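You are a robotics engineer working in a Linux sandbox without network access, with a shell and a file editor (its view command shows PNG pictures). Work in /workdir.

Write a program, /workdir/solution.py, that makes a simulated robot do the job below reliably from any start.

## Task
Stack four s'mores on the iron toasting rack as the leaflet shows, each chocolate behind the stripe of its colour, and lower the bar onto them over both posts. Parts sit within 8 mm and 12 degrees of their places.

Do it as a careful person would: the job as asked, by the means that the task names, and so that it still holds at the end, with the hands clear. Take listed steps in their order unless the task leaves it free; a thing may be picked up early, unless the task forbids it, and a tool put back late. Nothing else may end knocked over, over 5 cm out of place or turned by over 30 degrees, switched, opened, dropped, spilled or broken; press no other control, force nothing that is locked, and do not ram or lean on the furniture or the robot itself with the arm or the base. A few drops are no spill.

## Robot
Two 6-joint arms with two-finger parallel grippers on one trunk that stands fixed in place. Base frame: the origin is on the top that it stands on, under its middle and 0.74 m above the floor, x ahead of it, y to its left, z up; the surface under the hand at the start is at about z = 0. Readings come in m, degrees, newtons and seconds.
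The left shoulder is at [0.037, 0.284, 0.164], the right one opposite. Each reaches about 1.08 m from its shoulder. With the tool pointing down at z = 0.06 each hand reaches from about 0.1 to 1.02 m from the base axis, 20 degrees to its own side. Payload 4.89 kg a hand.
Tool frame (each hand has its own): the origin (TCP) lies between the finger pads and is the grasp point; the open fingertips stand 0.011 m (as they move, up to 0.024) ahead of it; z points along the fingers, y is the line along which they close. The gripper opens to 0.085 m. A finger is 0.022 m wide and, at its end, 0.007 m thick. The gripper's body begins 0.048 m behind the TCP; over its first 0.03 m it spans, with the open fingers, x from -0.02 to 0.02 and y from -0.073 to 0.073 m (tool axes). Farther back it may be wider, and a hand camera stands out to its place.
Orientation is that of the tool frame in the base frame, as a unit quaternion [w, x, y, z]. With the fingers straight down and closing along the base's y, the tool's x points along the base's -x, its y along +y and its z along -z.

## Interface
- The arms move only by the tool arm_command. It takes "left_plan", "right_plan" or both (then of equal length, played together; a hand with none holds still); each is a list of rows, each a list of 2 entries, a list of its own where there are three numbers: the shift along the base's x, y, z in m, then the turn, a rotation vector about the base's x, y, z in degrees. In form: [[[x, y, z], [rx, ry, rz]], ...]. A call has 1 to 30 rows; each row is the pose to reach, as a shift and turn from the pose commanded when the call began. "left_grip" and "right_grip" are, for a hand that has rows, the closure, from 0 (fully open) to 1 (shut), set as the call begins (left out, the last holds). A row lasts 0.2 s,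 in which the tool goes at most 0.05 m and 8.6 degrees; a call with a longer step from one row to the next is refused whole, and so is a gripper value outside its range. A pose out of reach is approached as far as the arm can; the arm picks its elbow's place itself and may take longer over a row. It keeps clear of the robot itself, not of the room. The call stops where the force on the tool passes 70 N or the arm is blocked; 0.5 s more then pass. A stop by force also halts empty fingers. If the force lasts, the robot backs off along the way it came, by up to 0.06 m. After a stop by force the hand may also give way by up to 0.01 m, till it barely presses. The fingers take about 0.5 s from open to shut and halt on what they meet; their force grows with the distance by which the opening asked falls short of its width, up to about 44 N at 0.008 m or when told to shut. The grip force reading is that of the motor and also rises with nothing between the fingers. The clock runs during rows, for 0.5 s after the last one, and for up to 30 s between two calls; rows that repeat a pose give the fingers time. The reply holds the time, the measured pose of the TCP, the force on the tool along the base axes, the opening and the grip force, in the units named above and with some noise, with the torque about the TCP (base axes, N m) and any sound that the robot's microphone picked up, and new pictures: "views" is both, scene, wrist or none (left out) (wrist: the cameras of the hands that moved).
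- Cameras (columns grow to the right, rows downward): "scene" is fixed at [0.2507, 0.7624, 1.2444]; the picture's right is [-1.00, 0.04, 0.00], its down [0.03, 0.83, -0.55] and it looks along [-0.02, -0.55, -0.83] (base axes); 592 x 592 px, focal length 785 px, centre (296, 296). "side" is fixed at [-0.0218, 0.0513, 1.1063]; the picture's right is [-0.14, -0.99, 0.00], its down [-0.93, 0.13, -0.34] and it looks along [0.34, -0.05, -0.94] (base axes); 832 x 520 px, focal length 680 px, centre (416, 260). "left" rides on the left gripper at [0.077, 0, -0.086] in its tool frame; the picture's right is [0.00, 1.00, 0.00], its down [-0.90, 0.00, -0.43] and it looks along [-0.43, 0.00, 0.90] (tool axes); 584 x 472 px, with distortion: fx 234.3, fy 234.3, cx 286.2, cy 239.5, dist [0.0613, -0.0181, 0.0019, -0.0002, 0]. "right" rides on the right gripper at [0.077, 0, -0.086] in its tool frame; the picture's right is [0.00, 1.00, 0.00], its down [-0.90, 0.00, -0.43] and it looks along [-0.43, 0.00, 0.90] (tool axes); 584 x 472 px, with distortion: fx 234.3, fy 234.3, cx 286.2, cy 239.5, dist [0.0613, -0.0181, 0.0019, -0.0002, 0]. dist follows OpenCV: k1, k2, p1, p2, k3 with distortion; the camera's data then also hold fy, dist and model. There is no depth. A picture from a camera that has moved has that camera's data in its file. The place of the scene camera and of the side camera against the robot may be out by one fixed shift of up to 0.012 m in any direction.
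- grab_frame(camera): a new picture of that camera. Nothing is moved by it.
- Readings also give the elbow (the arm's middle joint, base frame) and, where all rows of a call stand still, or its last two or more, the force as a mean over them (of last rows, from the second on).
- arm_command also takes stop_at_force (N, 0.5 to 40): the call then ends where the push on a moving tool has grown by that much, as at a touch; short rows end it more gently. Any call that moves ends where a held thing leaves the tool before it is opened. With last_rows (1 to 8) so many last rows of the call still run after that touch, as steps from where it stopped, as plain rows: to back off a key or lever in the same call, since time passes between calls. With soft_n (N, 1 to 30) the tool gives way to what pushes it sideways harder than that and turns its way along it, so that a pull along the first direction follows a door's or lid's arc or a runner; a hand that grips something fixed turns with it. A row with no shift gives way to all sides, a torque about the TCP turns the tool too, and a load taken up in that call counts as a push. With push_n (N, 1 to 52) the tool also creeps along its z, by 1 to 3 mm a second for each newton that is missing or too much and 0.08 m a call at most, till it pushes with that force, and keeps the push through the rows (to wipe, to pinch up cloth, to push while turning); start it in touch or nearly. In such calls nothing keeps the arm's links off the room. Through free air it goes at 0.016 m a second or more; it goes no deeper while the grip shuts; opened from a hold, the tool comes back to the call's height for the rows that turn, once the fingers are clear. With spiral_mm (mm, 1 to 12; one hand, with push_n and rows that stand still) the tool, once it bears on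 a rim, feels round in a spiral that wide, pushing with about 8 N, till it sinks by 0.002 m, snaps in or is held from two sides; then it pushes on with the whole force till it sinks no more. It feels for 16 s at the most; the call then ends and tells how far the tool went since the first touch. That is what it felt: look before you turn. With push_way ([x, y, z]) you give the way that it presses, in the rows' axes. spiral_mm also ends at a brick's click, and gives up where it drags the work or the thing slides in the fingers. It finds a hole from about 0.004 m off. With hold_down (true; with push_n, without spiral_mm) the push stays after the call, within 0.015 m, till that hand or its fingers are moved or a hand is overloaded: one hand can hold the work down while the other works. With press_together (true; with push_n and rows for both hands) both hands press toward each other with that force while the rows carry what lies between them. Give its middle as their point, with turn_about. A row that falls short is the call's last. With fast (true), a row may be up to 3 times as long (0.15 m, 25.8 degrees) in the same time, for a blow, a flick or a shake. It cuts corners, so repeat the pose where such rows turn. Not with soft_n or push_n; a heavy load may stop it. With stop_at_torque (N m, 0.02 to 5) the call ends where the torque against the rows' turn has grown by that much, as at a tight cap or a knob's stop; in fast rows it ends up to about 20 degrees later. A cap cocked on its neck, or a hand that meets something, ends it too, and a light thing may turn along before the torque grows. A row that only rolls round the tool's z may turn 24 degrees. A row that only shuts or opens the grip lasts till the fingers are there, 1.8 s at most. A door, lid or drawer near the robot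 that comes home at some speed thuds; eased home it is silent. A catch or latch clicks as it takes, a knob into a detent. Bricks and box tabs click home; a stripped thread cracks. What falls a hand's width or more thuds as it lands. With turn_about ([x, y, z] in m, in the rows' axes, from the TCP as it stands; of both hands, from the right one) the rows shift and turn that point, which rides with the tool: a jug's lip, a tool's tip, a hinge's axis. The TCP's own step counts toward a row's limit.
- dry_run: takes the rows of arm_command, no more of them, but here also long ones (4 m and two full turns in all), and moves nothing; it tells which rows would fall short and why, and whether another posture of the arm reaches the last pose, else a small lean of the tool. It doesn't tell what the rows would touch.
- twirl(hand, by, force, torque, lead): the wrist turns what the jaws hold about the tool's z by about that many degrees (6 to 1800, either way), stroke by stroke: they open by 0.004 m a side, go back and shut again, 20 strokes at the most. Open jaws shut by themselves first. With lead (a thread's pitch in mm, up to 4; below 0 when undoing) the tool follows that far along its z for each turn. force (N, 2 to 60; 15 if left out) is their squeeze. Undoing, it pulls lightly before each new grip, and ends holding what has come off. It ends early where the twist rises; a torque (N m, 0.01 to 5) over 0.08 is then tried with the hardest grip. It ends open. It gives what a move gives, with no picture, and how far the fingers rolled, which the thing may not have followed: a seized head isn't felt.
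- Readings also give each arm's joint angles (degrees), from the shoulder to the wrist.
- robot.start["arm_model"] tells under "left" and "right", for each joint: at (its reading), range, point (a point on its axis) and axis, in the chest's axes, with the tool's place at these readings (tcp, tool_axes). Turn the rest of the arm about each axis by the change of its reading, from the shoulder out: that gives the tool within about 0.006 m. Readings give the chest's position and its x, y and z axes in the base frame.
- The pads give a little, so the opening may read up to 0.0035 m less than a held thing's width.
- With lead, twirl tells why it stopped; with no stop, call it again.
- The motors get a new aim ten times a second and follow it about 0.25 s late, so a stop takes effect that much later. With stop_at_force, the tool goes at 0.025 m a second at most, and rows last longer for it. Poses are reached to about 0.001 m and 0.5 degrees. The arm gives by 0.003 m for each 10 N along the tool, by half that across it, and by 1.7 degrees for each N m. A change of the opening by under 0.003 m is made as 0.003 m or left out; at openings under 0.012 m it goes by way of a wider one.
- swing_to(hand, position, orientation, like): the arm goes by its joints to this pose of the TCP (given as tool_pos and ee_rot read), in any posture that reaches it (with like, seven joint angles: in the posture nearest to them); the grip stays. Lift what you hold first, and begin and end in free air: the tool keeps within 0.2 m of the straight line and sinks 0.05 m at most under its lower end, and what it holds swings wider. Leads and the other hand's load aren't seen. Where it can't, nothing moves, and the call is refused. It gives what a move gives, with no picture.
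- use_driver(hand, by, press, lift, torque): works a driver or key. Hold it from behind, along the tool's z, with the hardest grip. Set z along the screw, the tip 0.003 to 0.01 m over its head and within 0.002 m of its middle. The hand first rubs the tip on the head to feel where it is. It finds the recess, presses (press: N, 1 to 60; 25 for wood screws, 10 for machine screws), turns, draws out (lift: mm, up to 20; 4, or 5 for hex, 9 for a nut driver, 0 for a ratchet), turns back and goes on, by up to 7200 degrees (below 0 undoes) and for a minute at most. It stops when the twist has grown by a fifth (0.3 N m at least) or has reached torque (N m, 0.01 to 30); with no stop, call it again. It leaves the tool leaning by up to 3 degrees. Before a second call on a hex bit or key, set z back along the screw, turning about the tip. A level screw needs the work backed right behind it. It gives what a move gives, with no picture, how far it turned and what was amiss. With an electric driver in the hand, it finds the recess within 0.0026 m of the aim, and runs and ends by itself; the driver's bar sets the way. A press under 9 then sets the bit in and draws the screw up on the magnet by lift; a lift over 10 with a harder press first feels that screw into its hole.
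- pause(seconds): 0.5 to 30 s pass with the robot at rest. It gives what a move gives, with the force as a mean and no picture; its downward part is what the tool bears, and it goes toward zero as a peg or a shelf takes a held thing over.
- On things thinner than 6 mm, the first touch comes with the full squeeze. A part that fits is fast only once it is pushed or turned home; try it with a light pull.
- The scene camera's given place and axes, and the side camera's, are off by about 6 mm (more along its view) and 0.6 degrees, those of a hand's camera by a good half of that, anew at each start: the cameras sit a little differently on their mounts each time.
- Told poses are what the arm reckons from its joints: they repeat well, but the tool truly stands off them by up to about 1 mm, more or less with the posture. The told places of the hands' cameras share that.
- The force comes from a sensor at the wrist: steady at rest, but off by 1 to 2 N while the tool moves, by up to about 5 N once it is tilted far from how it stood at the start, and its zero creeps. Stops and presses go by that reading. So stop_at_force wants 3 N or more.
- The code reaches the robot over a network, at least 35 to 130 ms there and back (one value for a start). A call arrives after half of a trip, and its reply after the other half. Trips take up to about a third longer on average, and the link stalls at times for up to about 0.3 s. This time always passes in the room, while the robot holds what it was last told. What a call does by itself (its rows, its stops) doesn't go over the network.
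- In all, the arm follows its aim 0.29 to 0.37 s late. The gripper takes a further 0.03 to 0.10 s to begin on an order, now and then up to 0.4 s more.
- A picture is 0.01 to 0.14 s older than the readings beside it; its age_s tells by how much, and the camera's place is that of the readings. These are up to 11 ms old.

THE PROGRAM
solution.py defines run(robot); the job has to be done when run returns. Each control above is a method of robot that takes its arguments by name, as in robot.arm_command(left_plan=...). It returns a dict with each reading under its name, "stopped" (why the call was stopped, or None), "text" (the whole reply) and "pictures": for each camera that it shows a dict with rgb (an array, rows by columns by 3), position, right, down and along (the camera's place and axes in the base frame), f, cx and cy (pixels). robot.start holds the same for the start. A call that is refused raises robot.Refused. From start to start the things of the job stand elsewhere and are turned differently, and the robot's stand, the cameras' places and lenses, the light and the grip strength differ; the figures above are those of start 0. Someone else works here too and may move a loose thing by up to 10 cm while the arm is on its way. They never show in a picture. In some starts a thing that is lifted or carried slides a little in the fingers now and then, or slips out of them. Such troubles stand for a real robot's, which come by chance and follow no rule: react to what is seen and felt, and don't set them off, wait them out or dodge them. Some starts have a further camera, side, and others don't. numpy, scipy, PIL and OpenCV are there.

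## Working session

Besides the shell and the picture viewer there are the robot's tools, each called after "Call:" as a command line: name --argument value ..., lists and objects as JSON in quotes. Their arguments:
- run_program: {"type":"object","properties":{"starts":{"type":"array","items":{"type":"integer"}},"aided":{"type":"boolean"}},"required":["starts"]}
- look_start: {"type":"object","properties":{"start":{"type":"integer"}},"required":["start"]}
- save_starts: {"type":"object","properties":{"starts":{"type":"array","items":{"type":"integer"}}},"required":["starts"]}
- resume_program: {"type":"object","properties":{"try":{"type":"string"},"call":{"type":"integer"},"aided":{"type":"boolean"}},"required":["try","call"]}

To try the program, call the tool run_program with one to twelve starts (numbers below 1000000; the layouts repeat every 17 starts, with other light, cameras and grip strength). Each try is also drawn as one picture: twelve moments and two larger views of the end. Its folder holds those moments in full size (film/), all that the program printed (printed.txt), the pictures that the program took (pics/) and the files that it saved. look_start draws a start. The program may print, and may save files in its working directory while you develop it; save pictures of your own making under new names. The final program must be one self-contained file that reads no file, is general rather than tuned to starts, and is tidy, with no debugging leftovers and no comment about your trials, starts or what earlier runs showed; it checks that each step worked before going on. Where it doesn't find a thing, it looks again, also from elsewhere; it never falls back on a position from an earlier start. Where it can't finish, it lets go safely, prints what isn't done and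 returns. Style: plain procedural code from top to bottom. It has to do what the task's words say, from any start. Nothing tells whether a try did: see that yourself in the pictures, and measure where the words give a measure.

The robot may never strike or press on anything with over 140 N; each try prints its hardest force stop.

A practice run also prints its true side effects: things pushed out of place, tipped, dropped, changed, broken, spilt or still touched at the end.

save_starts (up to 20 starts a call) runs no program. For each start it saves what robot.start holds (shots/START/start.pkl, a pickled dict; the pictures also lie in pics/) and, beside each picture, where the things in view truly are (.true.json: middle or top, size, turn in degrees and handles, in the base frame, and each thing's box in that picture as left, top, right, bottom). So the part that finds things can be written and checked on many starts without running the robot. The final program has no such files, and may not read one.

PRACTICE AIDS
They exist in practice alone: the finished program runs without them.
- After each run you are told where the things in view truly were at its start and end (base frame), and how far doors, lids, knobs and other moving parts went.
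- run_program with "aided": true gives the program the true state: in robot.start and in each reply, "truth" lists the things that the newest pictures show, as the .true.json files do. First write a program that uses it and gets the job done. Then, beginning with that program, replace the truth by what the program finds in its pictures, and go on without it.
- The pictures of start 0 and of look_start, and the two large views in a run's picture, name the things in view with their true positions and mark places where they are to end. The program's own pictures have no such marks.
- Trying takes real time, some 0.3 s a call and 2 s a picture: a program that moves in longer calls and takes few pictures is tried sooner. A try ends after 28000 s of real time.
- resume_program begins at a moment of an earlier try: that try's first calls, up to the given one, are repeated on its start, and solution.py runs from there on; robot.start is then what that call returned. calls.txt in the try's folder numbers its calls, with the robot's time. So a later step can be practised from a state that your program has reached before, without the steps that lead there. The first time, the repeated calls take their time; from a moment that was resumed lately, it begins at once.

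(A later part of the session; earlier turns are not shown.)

Call:
run_program --starts '[70,71,75,77,81,82]' --aided true

```text
start 70: the program ran to its end; ended at 1517 s after 645 calls; force stops 0; side effects: none; picture: runs/015_start70/film.png
truly, at the start (base frame, m): iron toasting rack middle [0.27, 0.1, 0.038], turned -90.0 degrees; graham cracker middle [0.347, 0.363, 0.018], turned -94.0 degrees; graham cracker middle [0.339, 0.461, 0.018], turned -104.0 degrees; graham cracker middle [0.252, 0.371, 0.018], turned -106.0 degrees; graham cracker middle [0.257, 0.449, 0.018], turned -91.0 degrees; graham cracker middle [0.334, -0.166, 0.018], turned -94.0 degrees; graham cracker middle [0.342, -0.263, 0.018], turned -97.0 degrees; graham cracker middle [0.246, -0.167, 0.018], turned -87.0 degrees; graham cracker middle [0.253, -0.259, 0.018], turned -91.0 degrees; milk chocolate square middle [0.434, 0.236, 0.019], turned -87.0 degrees; white chocolate square middle [0.433, 0.352, 0.019], turned -94.0 degrees; milk chocolate square middle [0.435, 0.294, 0.019], turned -90.0 degrees; white chocolate square middle [0.436, 0.412, 0.019], turned -91.0 degrees; marshmallow middle [0.476, -0.002, 0.019], turned 17.0 degrees; marshmallow middle [0.149, -0.064, 0.015], turned 167.0 degrees; marshmallow middle [0.068, -0.205, 0.015], turned -129.0 degrees
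truly, at the end (base frame, m): iron toasting rack middle [0.27, 0.1, 0.038], turned -90.0 degrees; graham cracker middle [0.275, 0.22, 0.009], turned -90.0 degrees; graham cracker middle [0.275, 0.06, 0.052], turned 0.0 degrees; graham cracker middle [0.276, 0.219, 0.052], turned -180.0 degrees; graham cracker middle [0.275, -0.02, 0.052], turned 180.0 degrees; graham cracker middle [0.274, 0.141, 0.009], turned -90.0 degrees; graham cracker middle [0.275, 0.059, 0.009], turned -90.0 degrees; graham cracker middle [0.275, -0.02, 0.009], turned -90.0 degrees; graham cracker middle [0.276, 0.14, 0.052], turned 0.0 degrees; milk chocolate square middle [0.275, 0.061, 0.016], turned -91.0 degrees; white chocolate square middle [0.274, -0.02, 0.016], turned 89.0 degrees; milk chocolate square middle [0.276, 0.221, 0.016], turned -91.0 degrees; white chocolate square middle [0.276, 0.14, 0.016], turned 90.0 degrees; marshmallow middle [0.276, 0.22, 0.034], turned 104.0 degrees; marshmallow middle [0.275, -0.02, 0.034], turned 115.0 degrees; marshmallow middle [0.275, 0.14, 0.034], turned 56.0 degrees
Looking again, as the arm was stopped in row 14 (right hand): the held thing left the tool; the commanded pose is now the measured one.
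Looking again, as the fingers met something beside the cracker.
Looking again, as the fingers met something beside the cracker.
Looking again, as the fingers met something beside the cracker.
Looking again, as the fingers met something beside the cracker.
Looking again, as the parts do not stay in their places.
Looking again, as the parts do not stay in their places.
Looking again, as the tips of the posts are not to be seen.
The four s'mores are stacked and the bar is on them.

start 71: the program ran to its end; ended at 953 s after 414 calls; force stops 0; side effects: none; picture: runs/015_start71/film.png
truly, at the start (base frame, m): iron toasting rack middle [0.283, -0.019, 0.038], turned -90.0 degrees; graham cracker middle [0.346, 0.284, 0.018], turned -96.0 degrees; graham cracker middle [0.348, 0.36, 0.018], turned -90.0 degrees; graham cracker middle [0.25, 0.267, 0.018], turned -93.0 degrees; graham cracker middle [0.262, 0.364, 0.018], turned -94.0 degrees; graham cracker middle [0.341, -0.271, 0.018], turned -92.0 degrees; graham cracker middle [0.339, -0.361, 0.018], turned -85.0 degrees; graham cracker middle [0.259, -0.263, 0.018], turned -95.0 degrees; graham cracker middle [0.247, -0.349, 0.018], turned -90.0 degrees; milk chocolate square middle [0.435, 0.12, 0.019], turned -90.0 degrees; white chocolate square middle [0.435, 0.28, 0.019], turned -95.0 degrees; milk chocolate square middle [0.436, 0.201, 0.019], turned -94.0 degrees; white chocolate square middle [0.435, 0.34, 0.019], turned -90.0 degrees; marshmallow middle [0.43, 0.025, 0.015], turned 9.0 degrees; marshmallow middle [0.158, -0.23, 0.015], turned 74.0 degrees; marshmallow middle [0.477, -0.15, 0.019], turned -174.0 degrees
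truly, at the end (base frame, m): iron toasting rack middle [0.283, -0.019, 0.038], turned -90.0 degrees; graham cracker middle [0.288, -0.058, 0.009], turned -90.0 degrees; graham cracker middle [0.288, 0.101, 0.009], turned -90.0 degrees; graham cracker middle [0.289, -0.139, 0.052], turned 180.0 degrees; graham cracker middle [0.289, -0.058, 0.052], turned 0.0 degrees; graham cracker middle [0.288, 0.022, 0.009], turned 0.0 degrees; graham cracker middle [0.288, -0.139, 0.009], turned -90.0 degrees; graham cracker middle [0.288, 0.101, 0.052], turned 90.0 degrees; graham cracker middle [0.289, 0.021, 0.052], turned 180.0 degrees; milk chocolate square middle [0.288, 0.102, 0.016], turned 0.0 degrees; white chocolate square middle [0.29, -0.137, 0.016], turned -90.0 degrees; milk chocolate square middle [0.289, -0.058, 0.016], turned -1.0 degrees; white chocolate square middle [0.289, 0.022, 0.016], turned -90.0 degrees; marshmallow middle [0.288, 0.022, 0.034], turned 94.0 degrees; marshmallow middle [0.289, -0.138, 0.034], turned -69.0 degrees; marshmallow middle [0.288, -0.057, 0.034], turned -83.0 degrees
The four s'mores are stacked and the bar is on them.

start 75: the program ran to its end; ended at 1210 s after 552 calls; force stops 0; side effects: none; picture: runs/015_start75/film.png
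truly, at the start (base frame, m): iron toasting rack middle [0.152, -0.021, 0.038], turned 79.0 degrees; graham cracker middle [0.343, 0.272, 0.018], turned -85.0 degrees; graham cracker middle [0.333, 0.359, 0.018], turned -87.0 degrees; graham cracker middle [0.249, 0.277, 0.018], turned -91.0 degrees; graham cracker middle [0.249, 0.352, 0.018], turned -94.0 degrees; graham cracker middle [0.338, -0.278, 0.018], turned -97.0 degrees; graham cracker middle [0.338, -0.369, 0.018], turned -97.0 degrees; graham cracker middle [0.248, -0.284, 0.018], turned -82.0 degrees; graham cracker middle [0.261, -0.372, 0.018], turned -88.0 degrees; milk chocolate square middle [0.434, 0.137, 0.019], turned -87.0 degrees; white chocolate square middle [0.435, 0.267, 0.019], turned -90.0 degrees; milk chocolate square middle [0.435, 0.194, 0.019], turned -90.0 degrees; white chocolate square middle [0.433, 0.332, 0.019], turned -89.0 degrees; marshmallow middle [0.494, -0.309, 0.016], turned 87.0 degrees; marshmallow middle [0.421, -0.009, 0.015], turned 14.0 degrees; marshmallow middle [0.479, -0.017, 0.015], turned 51.0 degrees
truly, at the end (base frame, m): iron toasting rack middle [0.152, -0.021, 0.038], turned 79.0 degrees; graham cracker middle [0.123, -0.138, 0.009], turned -12.0 degrees; graham cracker middle [0.155, 0.019, 0.009], turned -11.0 degrees; graham cracker middle [0.249, 0.277, 0.018], turned -91.0 degrees; graham cracker middle [0.249, 0.352, 0.018], turned -94.0 degrees; graham cracker middle [0.171, 0.097, 0.009], turned 78.0 degrees; graham cracker middle [0.14, -0.058, 0.009], turned -11.0 degrees; graham cracker middle [0.248, -0.284, 0.018], turned -82.0 degrees; graham cracker middle [0.261, -0.372, 0.018], turned -88.0 degrees; milk chocolate square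 middle [0.156, 0.02, 0.016], turned 79.0 degrees; white chocolate square middle [0.172, 0.097, 0.016], turned -11.0 degrees; milk chocolate square middle [0.124, -0.137, 0.016], turned -101.0 degrees; white chocolate square middle [0.14, -0.058, 0.016], turned 79.0 degrees; marshmallow middle [0.494, -0.309, 0.016], turned 87.0 degrees; marshmallow middle [0.154, 0.02, 0.035], turned -145.0 degrees; marshmallow middle [0.123, -0.137, 0.035], turned 132.0 degrees
Looking again, as no marshmallow can be brought to the rack.
Looking again, as no marshmallow can be brought to the rack.
Looking again, as no marshmallow can be brought to the rack.
Looking again, as no marshmallow can be brought to the rack.
Looking again, as no marshmallow can be brought to the rack.
Looking again, as no marshmallow can be brought to the rack.
Looking again, as no marshmallow can be brought to the rack.
Looking again, as no marshmallow can be brought to the rack.
Looking again, as no marshmallow can be brought to the rack.
Looking again, as no marshmallow can be brought to the rack.
Looking again, as no marshmallow can be brought to the rack.
Looking again, as no marshmallow can be brought to the rack.
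Looking again, as no marshmallow can be brought to the rack.
Looking again, as no marshmallow can be brought to the rack.
Looking again, as no marshmallow can be brought to the rack.
Looking again, as no marshmallow can be brought to the rack.
Looking again, as no marshmallow can be brought to the rack.
Looking again, as no marshmallow can be brought to the rack.
Looking again, as no marshmallow can be brought to the rack.
Looking again, as no marshmallow can be brought to the rack.
Looking again, as no marshmallow can be brought to the rack.
Looking again, as no marshmallow can be brought to the rack.
Not done: the bays hold [3, 2, 3, 3] of 4 parts each, and the bar is not on.

start 77: the program ran to its end; ended at 1078 s after 466 calls; force stops 0; side effects: none; picture: runs/015_start77/film.png
truly, at the start (base frame, m): iron toasting rack middle [0.251, 0.204, 0.038], turned -86.0 degrees; graham cracker middle [0.347, 0.464, 0.018], turned -91.0 degrees; graham cracker middle [0.335, 0.55, 0.018], turned -84.0 degrees; graham cracker middle [0.258, 0.471, 0.018], turned -79.0 degrees; graham cracker middle [0.251, 0.56, 0.018], turned -85.0 degrees; graham cracker middle [0.337, -0.06, 0.018], turned -84.0 degrees; graham cracker middle [0.334, -0.16, 0.018], turned -85.0 degrees; graham cracker middle [0.253, -0.071, 0.018], turned -88.0 degrees; graham cracker middle [0.248, -0.165, 0.018], turned -95.0 degrees; milk chocolate square middle [0.435, 0.321, 0.019], turned -90.0 degrees; white chocolate square middle [0.434, 0.478, 0.019], turned -90.0 degrees; milk chocolate square middle [0.434, 0.398, 0.019], turned -86.0 degrees; white chocolate square middle [0.433, 0.535, 0.019], turned -90.0 degrees; marshmallow middle [0.426, 0.199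, 0.015], turned 13.0 degrees; marshmallow middle [0.353, -0.256, 0.015], turned -74.0 degrees; marshmallow middle [0.556, -0.164, 0.015], turned -90.0 degrees
truly, at the end (base frame, m): iron toasting rack middle [0.251, 0.204, 0.038], turned -86.0 degrees; graham cracker middle [0.247, 0.323, 0.009], turned -176.0 degrees; graham cracker middle [0.266, 0.084, 0.052], turned -176.0 degrees; graham cracker middle [0.248, 0.324, 0.052], turned -176.0 degrees; graham cracker middle [0.253, 0.243, 0.052], turned -175.0 degrees; graham cracker middle [0.26, 0.164, 0.052], turned -176.0 degrees; graham cracker middle [0.253, 0.244, 0.009], turned 4.0 degrees; graham cracker middle [0.265, 0.084, 0.009], turned 4.0 degrees; graham cracker middle [0.259, 0.164, 0.009], turned -86.0 degrees; milk chocolate square middle [0.247, 0.324, 0.016], turned -179.0 degrees; white chocolate square middle [0.254, 0.244, 0.016], turned -175.0 degrees; milk chocolate square middle [0.26, 0.165, 0.016], turned -176.0 degrees; white chocolate square middle [0.266, 0.085, 0.016], turned 94.0 degrees; marshmallow middle [0.259, 0.164, 0.034], turned -72.0 degrees; marshmallow middle [0.247, 0.324, 0.034], turned 53.0 degrees; marshmallow middle [0.254, 0.245, 0.034], turned -5.0 degrees
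The four s'mores are stacked and the bar is on them.

start 81: the program ran to its end; ended at 903 s after 399 calls; force stops 0; side effects: none; picture: runs/015_start81/film.png
truly, at the start (base frame, m): iron toasting rack middle [0.198, -0.014, 0.038], turned -78.0 degrees; graham cracker middle [0.34, 0.277, 0.018], turned -94.0 degrees; graham cracker middle [0.341, 0.359, 0.018], turned -89.0 degrees; graham cracker middle [0.259, 0.274, 0.018], turned -93.0 degrees; graham cracker middle [0.257, 0.367, 0.018], turned -88.0 degrees; graham cracker middle [0.338, -0.273, 0.018], turned -88.0 degrees; graham cracker middle [0.342, -0.362, 0.018], turned -90.0 degrees; graham cracker middle [0.253, -0.283, 0.018], turned -82.0 degrees; graham cracker middle [0.253, -0.359, 0.018], turned -91.0 degrees; milk chocolate square middle [0.435, 0.12, 0.019], turned -90.0 degrees; white chocolate square middle [0.435, 0.267, 0.019], turned -90.0 degrees; milk chocolate square middle [0.435, 0.193, 0.019], turned -90.0 degrees; white chocolate square middle [0.435, 0.34, 0.019], turned -90.0 degrees; marshmallow middle [0.429, 0.022, 0.015], turned 21.0 degrees; marshmallow middle [0.525, -0.323, 0.015], turned 119.0 degrees; marshmallow middle [0.407, -0.035, 0.015], turned 101.0 degrees
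truly, at the end (base frame, m): iron toasting rack middle [0.198, -0.014, 0.038], turned -78.0 degrees; graham cracker middle [0.195, 0.025, 0.009], turned 101.0 degrees; graham cracker middle [0.227, -0.131, 0.009], turned 102.0 degrees; graham cracker middle [0.228, -0.131, 0.052], turned -168.0 degrees; graham cracker middle [0.211, -0.053, 0.052], turned -168.0 degrees; graham cracker middle [0.211, -0.052, 0.009], turned -168.0 degrees; graham cracker middle [0.177, 0.104, 0.009], turned -78.0 degrees; graham cracker middle [0.178, 0.104, 0.052], turned 102.0 degrees; graham cracker middle [0.194, 0.026, 0.052], turned -169.0 degrees; milk chocolate square middle [0.177, 0.104, 0.016], turned -170.0 degrees; white chocolate square middle [0.194, 0.025, 0.016], turned -169.0 degrees; milk chocolate square middle [0.211, -0.053, 0.016], turned -167.0 degrees; white chocolate square middle [0.228, -0.13, 0.016], turned -168.0 degrees; marshmallow middle [0.211, -0.054, 0.034], turned -51.0 degrees; marshmallow middle [0.195, 0.026, 0.034], turned 33.0 degrees; marshmallow middle [0.228, -0.132, 0.034], turned 22.0 degrees
The four s'mores are stacked and the bar is on them.

start 82: the program ran to its end; ended at 876 s after 410 calls; force stops 0; side effects: none; picture: runs/015_start82/film.png
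truly, at the start (base frame, m): iron toasting rack middle [0.199, 0.07, 0.038], turned -65.0 degrees; graham cracker middle [0.343, 0.359, 0.018], turned -92.0 degrees; graham cracker middle [0.343, 0.465, 0.018], turned -82.0 degrees; graham cracker middle [0.253, 0.371, 0.018], turned -88.0 degrees; graham cracker middle [0.255, 0.456, 0.018], turned -86.0 degrees; graham cracker middle [0.332, -0.179, 0.018], turned -92.0 degrees; graham cracker middle [0.34, -0.259, 0.018], turned -90.0 degrees; graham cracker middle [0.255, -0.181, 0.018], turned -96.0 degrees; graham cracker middle [0.253, -0.259, 0.018], turned -91.0 degrees; milk chocolate square middle [0.435, 0.22, 0.019], turned -90.0 degrees; white chocolate square middle [0.435, 0.375, 0.019], turned -89.0 degrees; milk chocolate square middle [0.435, 0.287, 0.019], turned -92.0 degrees; white chocolate square middle [0.435, 0.44, 0.019], turned -90.0 degrees; marshmallow middle [0.43, -0.129, 0.023], turned -62.0 degrees; marshmallow middle [0.44, 0.099, 0.015], turned 108.0 degrees; marshmallow middle [0.505, -0.204, 0.015], turned 16.0 degrees
truly, at the end (base frame, m): iron toasting rack middle [0.199, 0.07, 0.038], turned -65.0 degrees; graham cracker middle [0.222, 0.036, 0.009], turned 25.0 degrees; graham cracker middle [0.221, 0.036, 0.052], turned 115.0 degrees; graham cracker middle [0.255, -0.037, 0.052], turned -154.0 degrees; graham cracker middle [0.152, 0.18, 0.052], turned -155.0 degrees; graham cracker middle [0.256, -0.036, 0.009], turned -155.0 degrees; graham cracker middle [0.153, 0.18, 0.009], turned -155.0 degrees; graham cracker middle [0.186, 0.108, 0.009], turned -65.0 degrees; graham cracker middle [0.188, 0.108, 0.052], turned -154.0 degrees; milk chocolate square middle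 [0.221, 0.036, 0.016], turned -155.0 degrees; white chocolate square middle [0.257, -0.036, 0.016], turned -155.0 degrees; milk chocolate square middle [0.153, 0.18, 0.016], turned -154.0 degrees; white chocolate square middle [0.188, 0.108, 0.016], turned -155.0 degrees; marshmallow middle [0.256, -0.037, 0.034], turned -121.0 degrees; marshmallow middle [0.187, 0.108, 0.034], turned 50.0 degrees; marshmallow middle [0.221, 0.034, 0.034], turned -51.0 degrees
The four s'mores are stacked and the bar is on them.
```

```bash
cd /workdir; grep -E "SURVEY|^   marsh|refused|dry|!!!|JOB.*marsh|still" runs/015_start75/log.txt | cut -c1-250 | head -30; echo; grep -n "!!!" runs/015_start70/log.txt | cut -c1-120
```

```text
[ 420s t=96] SURVEY to view 14 rack (147.6,-19.9,0.0 yaw 78.3 tilt 0) bar (327.1,-21.7,0.0 yaw 104.7 tilt 0) leaflet (530.0,25.6,0.0 yaw 0.7 tilt 0) white [np.False_, np.True_, np.False_, np.True_] stacks [0, 0, 0, 0] loose 16 missing [0, 0, 0] 
   marshmallow (479.9,-18.3,15.0 yaw -2.7 tilt 0) 110
   marshmallow (441.2,-414.5,15.0 yaw -7.4 tilt 0) 156
   marshmallow (421.4,-10.2,15.0 yaw -4.4 tilt 0) 109
   marshmallow (494.3,-310.4,16.7 yaw 11.4 tilt 83) 149
[ 456s t=96]   dry: right hand would fall short: row 15, 16, 17, 18, 19, 20, 21, 22 (row 15: the arm would meet the other arm; short by 0.03 m and 7.0 degrees; another posture of the arm reaches the last pose)
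[ 456s t=96] refused right cracker (333.5,358.6,18.2 yaw 3.3 tilt 0) -> bay 3 (171.8,97.6,9.2 yaw 78.3 tilt 0) lean 0
[ 459s t=96]   dry: right hand would fall short: row 10, 11 (row 10: the arm would meet the other arm; short by 0.063 m and 4.0 degrees; no clear posture reaches the last pose from here; it does with the tool turned by [21.0, 21.0, 0.0] degrees about
[ 459s t=96] refused right cracker (249.8,276.6,18.2 yaw 89.6 tilt 0) -> bay 0 (123.3,-137.4,9.2 yaw 78.3 tilt 0) lean 0
[ 530s t=170]   dry: left hand would fall short: row 10, 11 (row 10: joint 6 at its end (1 is at the shoulder); short by 0.013 m and 59.0 degrees; another posture of the arm reaches the last pose)
[ 530s t=170] refused left cracker (338.4,-369.6,18.2 yaw 173.2 tilt 0) -> bay 3 (171.8,97.6,9.2 yaw 78.3 tilt 0) lean 0
[ 533s t=170]   dry: left hand would fall short: row 9, 10, 11 (row 9: the arm would meet the other arm; short by 0.019 m and 0.0 degrees; no clear posture reaches the last pose from here)
[ 533s t=170] refused left cracker (248.6,-284.2,18.2 yaw 7.3 tilt 0) -> bay 3 (171.8,97.6,9.2 yaw 78.3 tilt 0) lean 0
[ 536s t=170]   dry: left hand would fall short: row 10, 11 (row 10: the arm would meet the other arm; short by 0.044 m and 5.0 degrees; no clear posture reaches the last pose from here; it does with the tool turned by [-24.0, 18.0, 0.0] degrees abou
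[ 536s t=170] refused left cracker (248.6,-284.2,18.2 yaw -172.7 tilt 0) -> bay 3 (171.8,97.6,9.2 yaw 78.3 tilt 0) lean 0
[ 539s t=170]   dry: left hand would fall short: row 10, 11 (row 10: the arm would meet the other arm; short by 0.072 m and 4.0 degrees; no clear posture reaches the last pose from here)
[ 539s t=170] refused left cracker (248.6,-284.2,18.2 yaw -82.7 tilt 0) -> bay 3 (171.8,97.6,9.2 yaw 78.3 tilt 0) lean 0
[ 541s t=170]   dry: left hand would fall short: row 10, 11 (row 10: joint 6 at its end (1 is at the shoulder); short by 0.012 m and 54.0 degrees; another posture of the arm reaches the last pose)
[ 541s t=170] refused left cracker (338.6,-278.6,18.2 yaw 172.4 tilt 0) -> bay 3 (171.8,97.6,9.2 yaw 78.3 tilt 0) lean 0
[ 615s t=212]   dry: left hand would fall short: row 8, 9, 10, 11 (row 8: the arm would meet the other arm; short by 0.066 m and 317.0 degrees; another posture of the arm reaches the last pose)
[ 615s t=212] refused left cracker (261.6,-372.6,18.2 yaw -177.5 tilt 0) -> bay 2 (155.6,19.3,9.2 yaw 168.3 tilt 0) lean 12
[ 619s t=212]   dry: left hand would fall short: row 8, 9, 10, 11 (row 8: the arm would meet the other arm; short by 0.031 m and 217.0 degrees; no clear posture reaches the last pose from here; it does with the tool turned by [-12.0, 9.0, 2.0] degree
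[ 619s t=212] refused left cracker (248.6,-284.2,18.2 yaw -172.7 tilt 0) -> bay 2 (155.6,19.3,9.2 yaw 168.3 tilt 0) lean 12
[ 622s t=212]   dry: left hand would fall short: row 8, 9, 10, 11 (row 8: the arm would meet the other arm; short by 0.022 m and 9.0 degrees; no clear posture reaches the last pose from here; it does with the tool turned by [-4.0, 29.0, -6.0] degrees
[ 622s t=212] refused left cracker (248.6,-284.2,18.2 yaw -82.7 tilt 0) -> bay 2 (155.6,19.3,9.2 yaw 168.3 tilt 0) lean 12
[ 624s t=212]   dry: left hand would fall short: row 7, 8, 9, 10, 11 (row 7: the arm would meet the other arm; short by 0.094 m and 16.0 degrees; no clear posture reaches the last pose from here; it does with the tool turned by [-9.0, 12.0, -2.0] deg
[ 624s t=212] refused left cracker (338.4,-369.6,18.2 yaw -6.8 tilt 0) -> bay 2 (155.6,19.3,9.2 yaw 168.3 tilt 0) lean 12
[ 627s t=212]   dry: left hand would fall short: row 7, 8, 9, 10, 11 (row 7: the arm would meet the other arm; short by 0.035 m and 6.0 degrees; no clear posture reaches the last pose from here)
[ 627s t=212] refused left cracker (248.6,-284.2,18.2 yaw 7.3 tilt 0) -> bay 2 (155.6,19.3,9.2 yaw 168.3 tilt 0) lean 12
[ 631s t=212]   dry: left hand would fall short: row 18, 19, 20, 21, 22 (row 18: joint 6 at its end (1 is at the shoulder); short by 0.019 m and 114.0 degrees; another posture of the arm reaches the last pose)

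26:[ 492s t=138] !!! Looking again, as the arm was stopped in row 14 (right hand): the held thing left the tool; the com
58:[ 679s t=247] !!! Looking again, as the fingers met something beside the cracker.
66:[ 746s t=291] !!! Looking again, as the fingers met something beside the cracker.
94:[ 889s t=375] !!! Looking again, as the fingers met something beside the cracker.
104:[ 961s t=422] !!! Looking again, as the fingers met something beside the cracker.
255:[1846s t=750] !!! Looking again, as the parts do not stay in their places.
367:[2253s t=1120] !!! Looking again, as the parts do not stay in their places.
484:[2671s t=1440] !!! Looking again, as the tips of the posts are not to be seen.
511:[2809s t=1517] !!! The four s'mores are stacked and the bar is on them.
```

```bash
cd /workdir; grep -c refused runs/015_*/log.txt; grep -E "JOB|marsh|!!!" runs/015_start75/log.txt | cut -c1-150 | sed -n 5,28p; echo; sed -n 20,70p runs/015_start70/log.txt | cut -c1-190 | sed 's/leaflet.*white.*stacks/stacks/'
```

```text
runs/015_start70/log.txt:117
runs/015_start71/log.txt:63
runs/015_start75/log.txt:29
runs/015_start77/log.txt:37
runs/015_start81/log.txt:35
runs/015_start82/log.txt:37
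[ 463s t=96] JOB right cracker (344.1,272.2,18.2 yaw 5.0 tilt 0) -> bay 0 (123.3,-137.4,9.2 yaw 78.3 tilt 0) lean 0
[ 544s t=170] JOB left cracker (338.6,-278.6,18.2 yaw -97.6 tilt 0) -> bay 3 (171.8,97.6,9.2 yaw 78.3 tilt 0) lean 0
[ 647s t=226] JOB right cracker (333.5,358.6,18.2 yaw 93.3 tilt 0) -> bay 2 (155.6,19.3,9.2 yaw 168.3 tilt 0) lean 12
[ 726s t=261] JOB right cracker (338.4,-369.6,18.2 yaw 83.2 tilt 0) -> bay 1 (139.5,-59.1,9.2 yaw 168.3 tilt 0) lean 12
   marshmallow (494.6,-310.5,16.7 yaw 13.3 tilt 83) 149
[ 837s t=333] JOB right chocolate (435.9,192.5,18.5 yaw 89.9 tilt 0) -> bay 0 (123.4,-137.8,16.0 yaw 78.5 tilt 0) lean 0
[ 898s t=370] JOB left chocolate (435.4,265.7,18.5 yaw -0.2 tilt 0) -> bay 3 (171.4,97.3,16.0 yaw 78.5 tilt 0) lean 0
[ 958s t=405] JOB right chocolate (434.1,136.0,18.5 yaw 3.6 tilt 0) -> bay 2 (155.4,19.0,16.0 yaw 168.5 tilt 0) lean 12
[1019s t=439] JOB right chocolate (433.3,331.5,18.5 yaw -0.2 tilt 0) -> bay 1 (139.4,-59.4,16.0 yaw 168.5 tilt 0) lean 12
   marshmallow (494.3,-310.4,16.7 yaw 12.5 tilt 83) 149
[1143s t=512] JOB right marshmallow (479.6,-18.4,15.0 yaw -2.7 tilt 0) -> bay 0 (123.2,-137.6,34.5 yaw 78.4 tilt 0) lean 0
[1198s t=541] JOB right marshmallow (441.3,-414.6,15.0 yaw -7.4 tilt 0) -> bay 3 (171.5,97.5,34.5 yaw 108.4 tilt 0) lean 0
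[1262s t=577] JOB right marshmallow (420.9,-9.7,15.0 yaw -4.4 tilt 0) -> bay 2 (155.4,19.2,34.5 yaw -161.6 tilt 0) lean 12
[1324s t=615] refused right marshmallow (494.3,-310.4,16.7 yaw -3.5 tilt 83) -> bay 1 (139.3,-59.2,34.5 yaw 138.4 tilt 0) lean 40
[1327s t=615] refused right marshmallow (494.3,-310.4,16.7 yaw -3.5 tilt 83) -> bay 1 (139.3,-59.2,34.5 yaw 138.4 tilt 0) lean 32
[1329s t=615] refused right marshmallow (494.3,-310.4,16.7 yaw -3.5 tilt 83) -> bay 1 (139.3,-59.2,34.5 yaw 168.4 tilt 0) lean 48
[1343s t=628] refused left marshmallow (494.3,-310.4,16.7 yaw -3.5 tilt 83) -> bay 1 (139.3,-59.2,34.5 yaw -131.6 tilt 0) lean 48
[1346s t=628] refused left marshmallow (494.3,-310.4,16.7 yaw -3.5 tilt 83) -> bay 1 (139.3,-59.2,34.5 yaw -131.6 tilt 0) lean 40
[1347s t=628] !!! Looking again, as no marshmallow can be brought to the rack.
[1381s t=646] !!! Looking again, as no marshmallow can be brought to the rack.
[1428s t=674] !!! Looking again, as no marshmallow can be brought to the rack.
[1474s t=702] !!! Looking again, as no marshmallow can be brought to the rack.
   marshmallow (494.5,-310.3,16.7 yaw 12.7 tilt 83) 149
[1520s t=730] !!! Looking again, as no marshmallow can be brought to the rack.

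[ 466s t=91] JOB right cracker (244.9,-167.3,18.2 yaw 2.5 tilt 0) -> bay 0 (274.4,220.2,9.2 yaw 90.0 tilt 0) lean 0
[ 474s t=127]   see 14 [-0.2  0.1  0. ] yaw -0.2 like 0.89  TRUTH-est [ 1.3  0.1 -0.3] yaw 0.6 tilt 0
[ 474s t=127]   see 14 [-0.1  0.   0. ] yaw -0.1 like 0.89  TRUTH-est [ 1.3  0.1 -0.3] yaw 0.6 tilt 0
[ 481s t=133]   lowered: left -0.5  off [ 0.9  0.4 -0.5] F [-0.1, -0.3, 0.3] T [0.05, -0.02, 0.01]
[ 483s t=133]   see 15 [-0.   0.2  0. ] yaw 0.2 like 0.81  TRUTH-est [ 1.3 -0.  -0.3] yaw 0.5 tilt 0
[ 485s t=135]   gripped 53.5 0.0559 5.6 F [0.0, -0.1, 0.2]
[ 492s t=138] !!! Looking again, as the arm was stopped in row 14 (right hand): the held thing left the tool; the commanded pose is now the measured one.
[ 492s t=138]   not holding 0.0 0.0529
[ 533s t=164]   still cracker (244.7,-167.0,18.2 yaw 2.5 tilt 0) views 5 q 0.20 of 0.66 GONE
[ 535s t=164]   still marshmallow (423.6,200.6,13.2 yaw 17.6 tilt 86) views 5 q 0.71 of 0.66 
[ 543s t=164] SURVEY to view 24 rack (274.5,100.1,0.0 yaw -90.0 tilt 0) bar (365.3,121.2,0.0 yaw 86.8 tilt 0) leaflet (529.2,234.0,0.0 yaw -4.5 tilt 0) white [np.False_, np.True_, np.False_,
   cracker (260.7,-45.3,11.4 yaw 5.0 tilt 7) 121
[ 559s t=179]   dry: right hand would fall short: row 17, 18, 19, 20, 21, 22 (row 17: the arm would meet the other arm; short by 0.023 m and 1.0 degrees; another posture of the arm reaches t
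[ 559s t=179] refused right cracker (346.2,362.9,18.2 yaw 86.4 tilt 0) -> bay 0 (274.5,220.1,9.2 yaw 90.0 tilt 0) lean 0
[ 564s t=179] JOB right cracker (333.8,-166.2,18.2 yaw 86.0 tilt 0) -> bay 1 (274.5,140.1,9.2 yaw 90.0 tilt 0) lean 0
[ 572s t=187]   see 24 [-0.2 -0.4  0. ] yaw 0.1 like 0.89  TRUTH-est [ 0.5  0.6 -0.3] yaw -0.1 tilt 0
[ 573s t=187]   see 24 [-0.1 -0.2  0. ] yaw 0.1 like 0.89  TRUTH-est [ 0.5  0.6 -0.3] yaw -0.1 tilt 0
[ 579s t=193]   lowered: left -0.3  off [ 0.4  0.4 -0.3] F [0.0, 0.6, 0.4] T [-0.07, 0.01, 0.02]
[ 581s t=193]   see 25 [ 0.3 -0.2  0. ] yaw -0.3 like 0.89  TRUTH-est [ 0.1  0.8 -0.3] yaw 0.2 tilt 0
[ 583s t=195]   gripped 53.5 0.0559 5.6 F [0.3, 0.8, 0.6]
[ 596s t=200]   in hand 26 [-0.5  1.2  0. ] tilt 0.2 like 0.94 grip 5.4  TRUTH-est [0.3 0.9 0.4] yaw -0.0 tilt 0
[ 596s t=200]   rack [-0.3 -0.4  0. ] -0.04 like 0.89
[ 608s t=206]   lowered: left -0.4  off [-1.1  0.4 -0.4] F [0.3, 1.0, 1.1] T [-0.15, 0.03, 0.0]
[ 614s t=209]   see 27 [-0.9  0.4  0. ] yaw 0.0 like 0.84  TRUTH-est [ 0.6  0.9 -0.3] yaw -0.0 tilt 0
[ 617s t=209] JOB right cracker (341.6,-262.6,18.2 yaw 82.6 tilt 0) -> bay 2 (274.6,60.1,9.2 yaw 90.0 tilt 0) lean 0
[ 624s t=215]   see 28 [-0.3 -0.7  0. ] yaw 0.1 like 0.89  TRUTH-est [ 0.7  0.3 -0.3] yaw 0.3 tilt 0
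[ 625s t=215]   see 28 [-0.1 -0.2  0. ] yaw 0.1 like 0.89  TRUTH-est [ 0.7  0.3 -0.3] yaw 0.3 tilt 0
[ 632s t=222]   lowered: left -0.2  off [ 0.5  0.5 -0.2] F [0.6, 0.1, 0.6] T [-0.01, 0.08, 0.0]
[ 634s t=222]   see 29 [-0.1 -0.   0. ] yaw 0.0 like 0.91  TRUTH-est [ 0.9  0.3 -0.3] yaw 0.3 tilt 0
[ 636s t=223]   gripped 53.5 0.0559 5.5 F [0.5, 0.3, 0.8]
[ 647s t=228]   in hand 30 [-1.   0.9  0. ] tilt 0.2 like 0.91 grip 5.6  TRUTH-est [ 0.9 -0.1  1.1] yaw -0.9 tilt 1
[ 647s t=228]   rack [-0.2 -0.2  0. ] -0.05 like 0.85
[ 658s t=234]   lowered: left 0.1  off [ 0.1 -0.6  0.1] F [0.3, 0.5, 0.5] T [-0.08, 0.03, 0.0]
[ 664s t=237]   see 31 [ 0.3 -1.   0. ] yaw -0.5 like 0.86  TRUTH-est [ 0.4  0.1 -0.3] yaw 0.5 tilt 0
[ 667s t=237] JOB right cracker (260.7,-45.3,11.4 yaw 95.1 tilt 7) -> bay 3 (274.6,-19.9,9.2 yaw -90.0 tilt 0) lean 0
[ 672s t=241]   see 32 [-0.1 -0.   0. ] yaw 0.2 like 0.78  TRUTH-est [ 0.4 -0.7  0.6] yaw -0.3 tilt 7
[ 672s t=241]   see 32 [-0.1 -0.   0. ] yaw 0.1 like 0.79  TRUTH-est [ 0.4 -0.6  0.6] yaw -0.2 tilt 7
[ 679s t=247]   lowered: left 3.2 stopped in row 24 (right hand): the force on the tool change off [1.  0.6 3.2] F [-0.2, 0.2, 1.4] T [0.0, -0.03, 0.02]
[ 679s t=247] !!! Looking again, as the fingers met something beside the cracker.
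[ 719s t=270]   still marshmallow (423.6,200.4,13.2 yaw 17.5 tilt 86) views 5 q 0.74 of 0.66 
[ 720s t=270] SURVEY to view 41 rack (274.4,100.1,0.0 yaw -90.0 tilt 0) bar (365.1,121.4,0.0 yaw 86.8 tilt 0) leaflet (529.2,234.0,0.0 yaw -4.5 tilt 0) white [np.False_, np.True_, np.False_,
   chocolate (434.5,411.4,18.5 yaw -0.9 tilt 0) 110
[ 730s t=278] JOB right cracker (260.5,-45.4,11.4 yaw -84.9 tilt 7) -> bay 3 (274.4,-19.9,9.2 yaw -90.0 tilt 0) lean 0
[ 739s t=285]   see 41 [ 0.7 -0.3  0. ] yaw -0.1 like 0.88  TRUTH-est [-0.2 -0.3  0.6] yaw -0.0 tilt 7
[ 739s t=285]   see 41 [ 0.2 -0.   0. ] yaw 0.1 like 0.89  TRUTH-est [-0.2 -0.5  0.3] yaw -0.0 tilt 7
[ 746s t=291]   lowered: left 3.0 stopped in row 24 (right hand): the force on the tool change off [0.3 0.2 3. ] F [-1.1, -0.1, 2.4] T [-0.03, -0.08, 0.0]
[ 746s t=291] !!! Looking again, as the fingers met something beside the cracker.
[ 788s t=314]   still marshmallow (423.2,200.0,13.2 yaw 16.9 tilt 86) views 6 q 0.71 of 0.66 
[ 789s t=314] SURVEY to view 50 rack (274.5,100.2,0.0 yaw -90.0 tilt 0) bar (365.2,121.4,0.0 yaw 86.8 tilt 0) leaflet (529.2,234.0,0.0 yaw -4.5 tilt 0) white [np.False_, np.True_, np.False_,
   marshmallow (475.3,-1.7,18.8 yaw 1.4 tilt 26) 152
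[ 801s t=322]   dry: right hand would fall short: row 16, 17, 18, 19, 20, 21, 22 (row 16: the arm would meet the other arm; short by 0.003 m and 4.0 degrees; another posture of the arm reach
```

```bash
cd /workdir; sed -n 71,135p runs/015_start70/log.txt | grep -v -E "see [0-9]|still marsh|dry:" | cut -c1-170 | sed 's/leaflet.*//'; echo ...; sed -n 225,511p runs/015_start70/log.txt | grep -E "JOB|!!!|posts|eyes|final|SURVEY" | cut -c1-150
```

```text
[ 801s t=322] refused right cracker (346.1,362.9,18.2 yaw 86.3 tilt 0) -> bay 0 (274.5,220.2,9.2 yaw -90.0 tilt 0) lean 0
[ 809s t=328] refused left cracker (252.3,-259.1,18.2 yaw -0.7 tilt 0) -> bay 0 (274.5,220.2,9.2 yaw 90.0 tilt 0) lean 0
[ 814s t=328] refused left cracker (252.3,-259.1,18.2 yaw 179.3 tilt 0) -> bay 0 (274.5,220.2,9.2 yaw 90.0 tilt 0) lean 0
[ 816s t=328] refused left cracker (252.3,-259.1,18.2 yaw -90.7 tilt 0) -> bay 0 (274.5,220.2,9.2 yaw 90.0 tilt 0) lean 0
[ 819s t=328] JOB left cracker (346.1,362.9,18.2 yaw 86.3 tilt 0) -> bay 0 (274.5,220.2,9.2 yaw 90.0 tilt 0) lean 0
[ 835s t=343]   lowered: left 0.1  off [0.1 0.4 0.1] F [-0.7, 1.5, 0.0] T [-0.21, -0.11, -0.01]
[ 838s t=345]   gripped 53.5 0.0559 5.9 F [-0.7, 1.3, 0.7]
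[ 848s t=349]   in hand 52 [ 0.1 -0.  -0. ] tilt 0.3 like 0.90 grip 5.8  TRUTH-est [0.8 0.6 0. ] yaw 0.0 tilt 1
[ 848s t=349]   rack [-0.2 -0.1  0. ] 0.02 like 0.85
[ 859s t=355]   lowered: left 0.0  off [ 0.6 -0.5  0. ] F [-0.6, 1.3, 0.2] T [-0.19, -0.12, -0.01]
[ 866s t=358] refused left cracker (260.5,-45.2,11.4 yaw -85.0 tilt 7) -> bay 3 (274.5,-19.8,9.2 yaw -90.0 tilt 0) lean 0
[ 868s t=358] JOB left cracker (260.5,-45.2,11.4 yaw -85.0 tilt 7) -> bay 3 (274.5,-19.8,9.2 yaw 90.0 tilt 0) lean 0
[ 889s t=375]   lowered: left 2.6 stopped in row 24 (left hand): the force on the tool changed off [ 0.4 -0.3  2.6] F [-1.5, 1.1, 0.8] T [-0.15, -0.15, -0.01]
[ 889s t=375] !!! Looking again, as the fingers met something beside the cracker.
[ 932s t=400] SURVEY to view 63 rack (274.4,100.1,0.0 yaw -90.0 tilt 0) bar (365.2,121.3,0.0 yaw 86.8 tilt 0) 
   cracker (252.5,-259.1,18.2 yaw -1.3 tilt 0) 88
   marshmallow (475.1,-1.8,18.8 yaw 2.1 tilt 26) 152
   marshmallow (423.5,200.6,13.2 yaw 18.2 tilt 86) 82
[ 944s t=409] JOB left cracker (260.6,-45.3,11.4 yaw 95.3 tilt 7) -> bay 3 (274.4,-19.9,9.2 yaw 90.0 tilt 0) lean 0
[ 961s t=422]   lowered: left 2.8 stopped in row 25 (left hand): the force on the tool changed off [ 0.4 -0.   2.8] F [-1.1, 1.7, 0.5] T [-0.25, -0.13, 0.0]
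[ 961s t=422] !!! Looking again, as the fingers met something beside the cracker.
[1005s t=446] SURVEY to view 72 rack (274.5,100.1,0.0 yaw -90.0 tilt 0) bar (365.1,121.4,0.0 yaw 86.8 tilt 0) 
   chocolate (434.7,412.1,18.5 yaw -0.2 tilt 0) 110
   chocolate (431.8,351.6,18.5 yaw 85.3 tilt 0) 127
   marshmallow (475.0,-1.7,18.8 yaw 1.4 tilt 26) 152
[1016s t=455] JOB left cracker (260.5,-45.2,11.4 yaw -84.8 tilt 7) -> bay 3 (274.6,-19.9,9.2 yaw -90.0 tilt 0) lean 12
[1032s t=467]   lowered: left 0.1  off [0.1 0.3 0.1] F [-0.5, 1.6, 0.1] T [-0.2, -0.06, -0.03]
[1036s t=468]   gripped 53.5 0.0559 5.4 F [-0.6, 2.0, 3.0]
[1044s t=472]   in hand 74 [-0.2 -0.8  0. ] tilt 0.2 like 0.97 grip 5.7  TRUTH-est [1.4 0.2 0.8] yaw 0.2 tilt 1
[1044s t=472]   rack [-0.8  0.1  0. ] -0.01 like 0.97
[1054s t=478]   lowered: left 0.2  off [ 0.3 -0.2  0.2] F [-0.2, 1.4, 0.2] T [-0.15, 0.0, -0.05]
[1103s t=505] SURVEY to view 84 rack (274.5,100.1,0.0 yaw -90.0 tilt 0) bar (365.2,121.3,0.0 yaw 86.8 tilt 0) 
   chocolate (434.7,411.3,18.5 yaw -1.0 tilt 0) 110
[1115s t=514] JOB left chocolate (434.7,411.3,18.5 yaw 89.0 tilt 0) -> bay 1 (274.5,140.1,16.0 yaw -90.0 tilt 0) lean 0
[1131s t=526]   lowered: left 0.7  off [0.4 0.1 0.7] F [-1.0, 1.4, -0.4] T [-0.2, -0.16, -0.01]
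[1136s t=528]   gripped 37.5 0.0396 5.8 F [-0.8, 1.9, 0.5]
[1156s t=538]   in hand 86 [-0.2 -1.1  0. ] tilt 0.3 like 0.70 grip 5.4  TRUTH-est [ 1.4 -0.5  0.5] yaw -0.9 tilt 0
[1156s t=538]   rack [-0.6  0.1  0. ] 0.03 like 0.92
[1166s t=543]   lowered: left 0.2  off [0.5 0.5 0.2] F [-0.3, 1.8, 0.0] T [-0.25, -0.05, 0.0]
[1175s t=546] refused left chocolate (431.9,351.7,18.5 yaw 85.5 tilt 0) -> bay 3 (274.4,-19.9,16.0 yaw 90.0 tilt 0) lean 0
...
[1846s t=750] !!! Looking again, as the parts do not stay in their places.
[1882s t=904] SURVEY to view 128 rack (274.5,100.0,0.0 yaw -90.0 tilt 0) bar (365.2,121.5,0.0 yaw 86.9 tilt 0) leaflet (529.2,234.0,0.0 yaw -4.5 tilt 
[2060s t=915] JOB left marshmallow (475.3,-1.8,18.8 yaw 0.2 tilt 26) -> bay 0 (274.5,220.0,34.5 yaw 90.0 tilt 0) lean 12
[2121s t=1034] JOB right marshmallow (147.9,-64.3,15.0 yaw 144.8 tilt 0) -> bay 3 (274.5,-20.0,34.5 yaw 90.0 tilt 0) lean 12
[2169s t=1069] JOB right marshmallow (68.1,-205.1,15.0 yaw 89.5 tilt 0) -> bay 1 (274.5,140.0,34.5 yaw -90.0 tilt 0) lean 12
[2253s t=1120] !!! Looking again, as the parts do not stay in their places.
[2274s t=1155] SURVEY to view 149 rack (274.5,100.1,0.0 yaw -90.0 tilt 0) bar (365.2,121.5,0.0 yaw 86.8 tilt 0) leaflet (529.2,234.0,0.0 yaw -4.5 tilt
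[2302s t=1179] JOB right marshmallow (131.9,-271.9,15.0 yaw 63.2 tilt 0) -> bay 2 (274.5,60.1,34.5 yaw -90.0 tilt 0) lean 22
[2359s t=1241] SURVEY to view 161 rack (274.4,100.2,0.0 yaw -90.0 tilt 0) bar (365.2,121.5,0.0 yaw 86.8 tilt 0) leaflet (529.2,234.0,0.0 yaw -4.5 tilt
[2375s t=1256] JOB left cracker (338.5,461.5,18.2 yaw 165.9 tilt 0) -> bay 2 (274.4,60.2,52.8 yaw -90.0 tilt 0) lean 0
[2427s t=1294] JOB left cracker (252.2,-259.2,18.2 yaw 178.8 tilt 0) -> bay 1 (274.4,140.2,52.8 yaw -90.0 tilt 0) lean 12
[2515s t=1335] JOB left cracker (250.8,370.6,18.2 yaw -16.7 tilt 0) -> bay 0 (274.4,220.2,52.8 yaw -90.0 tilt 0) lean 12
[2564s t=1376] JOB left cracker (256.4,449.3,18.2 yaw -0.8 tilt 0) -> bay 3 (274.4,-19.8,52.8 yaw -90.0 tilt 0) lean 12
[2655s t=1428] SURVEY to view 185 rack (274.4,100.2,0.0 yaw -90.0 tilt 0) bar (365.3,121.3,0.0 yaw 86.8 tilt 0) leaflet (529.2,234.0,0.0 yaw -4.5 tilt
[2664s t=1435] JOB left bar (365.3,121.3,0.0 yaw -93.2 tilt 0) -> bay None (274.4,100.2,56.0 yaw -90.0 tilt 0) lean 0
[2671s t=1440] !!! Looking again, as the tips of the posts are not to be seen.
[2711s t=1461] SURVEY to view 194 rack (274.3,100.1,0.0 yaw -90.0 tilt 0) bar (365.0,121.5,0.0 yaw 86.8 tilt 0) leaflet (529.2,234.0,0.0 yaw -4.5 tilt
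[2720s t=1468] JOB left bar (365.0,121.5,0.0 yaw -93.2 tilt 0) -> bay None (274.3,100.1,56.0 yaw -90.0 tilt 0) lean 0
[2728s t=1472]   posts 194 [ 0.6 -1.7  0.6 -0.1] like 0.29
[2733s t=1475]   eyes 195 [-0.5 -0.  -0.5  0.4] like 0.73 0.92
[2801s t=1512]   final ends [ 1.1 -1.   0.7  1.1 -1.3  0.7]
[2809s t=1517] !!! The four s'mores are stacked and the bar is on them.
```

```bash
cd /workdir; for s in 70 71 77 81 82; do echo == $s; awk '/JOB.* bar/{f=1} f' runs/015_start$s/log.txt | grep -E "JOB|posts|eyes|in hand|lowered|final|gripped|see " | cut -c14-110 | tail -13 | paste -sd'|' | sed 's/  */ /g; s/F \[[^]]*\]//g; s/T \[[^|]*|/|/g'; done; cat runs/015_*/log.txt | grep dry: | sed -E 's/.*\(row [0-9]+: ([^;]*);.*/\1/' | sort | uniq -c
```

```text
== 70
] JOB left bar (365.0,121.5,0.0 yaw -93.2 tilt 0) -> bay None (274.3,100.1,56.0 yaw -90.0 tilt 0)|] posts 194 [ 0.6 -1.7 0.6 -0.1] like 0.29|] eyes 195 [-0.5 -0. -0.5 0.4] like 0.73 0.92|] see 196 [-0.5 0.1 0. ] yaw -0.0 like 0.73 |] lowered: left 0.3 off [ 0.2 -0.1 0.3]  |] see 197 [0.3 0.1 0. ] yaw -0.2 like 0.69 |] gripped 8.0 0.02 19.4 |] in hand 198 [ 0.1 -0.5 0. ] tilt 0.1 like 0.75 grip 19.4 |] in hand 199 [ 0. -1.6 -0. ] tilt 0.3 like 0.70 grip 19.5 |] lowered: left -0.7 off [ 0. -0.3 -0.7]  |] lowered: left 0.4 stopped in row 11 (left hand): the force on the tool changed off [0.4 1.2 0|] lowered: left 0.6 off [ 0.1 -0.1 0.6]  |] final ends [ 1.1 -1. 0.7 1.1 -1.3 0.7]
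== 71
 JOB right bar (368.5,3.6,0.0 yaw 88.4 tilt 0) -> bay None (289.0,-18.5,56.0 yaw 90.0 tilt 0) lea| posts 110 [0.5 0.9 0.5 0.3] like 0.53| eyes 111 [-0.2 -0.5 -0.2 -0.5] like 0.75 0.90| see 112 [-0. -0.9 0. ] yaw -0.2 like 0.71 | lowered: left -0.2 off [ 0.6 -0.1 -0.2]  | see 113 [0.6 1.4 0. ] yaw 0.0 like 0.68 | gripped 8.0 0.02 37.9 | in hand 114 [-1.3 -0.8 0.3] tilt 0.1 like 0.68 grip 37.9 | in hand 115 [-0.8 -0.5 0.2] tilt 0.0 like 0.65 grip 38.0 | lowered: left 0.3 off [-0.1 0.3 0.3]  | lowered: left -0.2 off [-0.5 -0.1 -0.2]  | lowered: left 0.2 off [ 0.4 -0.2 0.2]  | final ends [ 0.5 0.7 1.5 0.5 -0.2 1.5]
== 77
] JOB right bar (367.8,192.5,0.0 yaw 86.4 tilt 0) -> bay None (256.4,203.9,56.0 yaw 94.1 tilt 0) |] posts 146 [ 0.5 -1. 0.5 0. ] like 0.65|] eyes 147 [0.1 0.1 0.1 0.3] like 0.79 0.97|] see 148 [-0.3 0.2 0. ] yaw -0.1 like 0.75 |] lowered: left 0.6 off [ 0.3 -0.1 0.6]  |] see 149 [-1.1 0.7 0. ] yaw 0.1 like 0.63 |] gripped 8.0 0.0201 37.0 |] in hand 150 [-0.5 0.8 0. ] tilt 0.0 like 0.65 grip 37.0 |] in hand 151 [-0.2 0.7 -0. ] tilt 0.1 like 0.73 grip 36.8 |] lowered: left 0.2 off [-0.3 -0.5 0.2]  |] lowered: left 0.3 off [0.3 0.4 0.3]  |] lowered: left -0.1 off [-0.2 -0.4 -0.1]  |] final ends [ 1. -0.8 1.6 1. -1. 1.6]
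== 81
 eyes 111 [-1. 0.6 -1. 0.3] like 0.75 0.99| see 112 [ 0.2 -1.4 0. ] yaw -0.1 like 0.67 | lowered: left 0.4 off [0.6 0. 0.4]  | see 113 [ 0. -0.9 0. ] yaw -0.2 like 0.69 | gripped 8.0 0.0201 25.6 | in hand 114 [-0.1 -0.4 -0. ] tilt 0.2 like 0.75 grip 25.6 | in hand 115 [ 0.4 -1.2 0. ] tilt 0.3 like 0.64 grip 25.6 | lowered: left 0.0 off [-0.2 -0.4 0. ]  | lowered: left 5.9 stopped in row 10 (left hand): the force on the tool changed off [ 0.2 -0.1 | lowered: left -0.4 off [-0.1 -0.5 -0.4]  | lowered: left 0.3 off [-0.2 -0.4 0.3]  | lowered: left 0.2 off [0.2 0.3 0.2]  | final ends [-1.2 -0.4 0.9 -1.2 0.8 1.2]
== 82
 gripped 8.0 0.0198 29.8 | in hand 115 [ 2.9 1.4 -5.5] tilt 0.2 like 0.77 grip 29.8 | in hand 116 [ 0.7 1.1 -0. ] tilt 0.1 like 0.75 grip 30.1 | lowered: left -0.3 off [ 0.1 -0.4 -0.3]  | lowered: left 5.4 stopped in row 10 (left hand): the force on the tool changed off [ 0.2 -0.5 | lowered: left 0.6 off [-0.1 0.3 0.6]  | lowered: left 8.8 stopped in row 7 (left hand): the force on the tool changed off [-0.2 -0.3 | lowered: left 0.1 off [ 0.9 -0.3 0.1]  | lowered: left 5.8 stopped in row 9 (left hand): the force on the tool changed off [ 0.9 -0.8 | lowered: left -0.4 off [ 0.4 -0.1 -0.4]  | lowered: left -0.1 off [ 0.4 0.3 -0.1]  | lowered: left 0.0 off [-0.1 -0.1 0. ]  | final ends [ 1.2 0.3 -0.9 1.2 0. -0.2]
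     30 joint 6 at its end (1 is at the shoulder)
    288 the arm would meet the other arm
```

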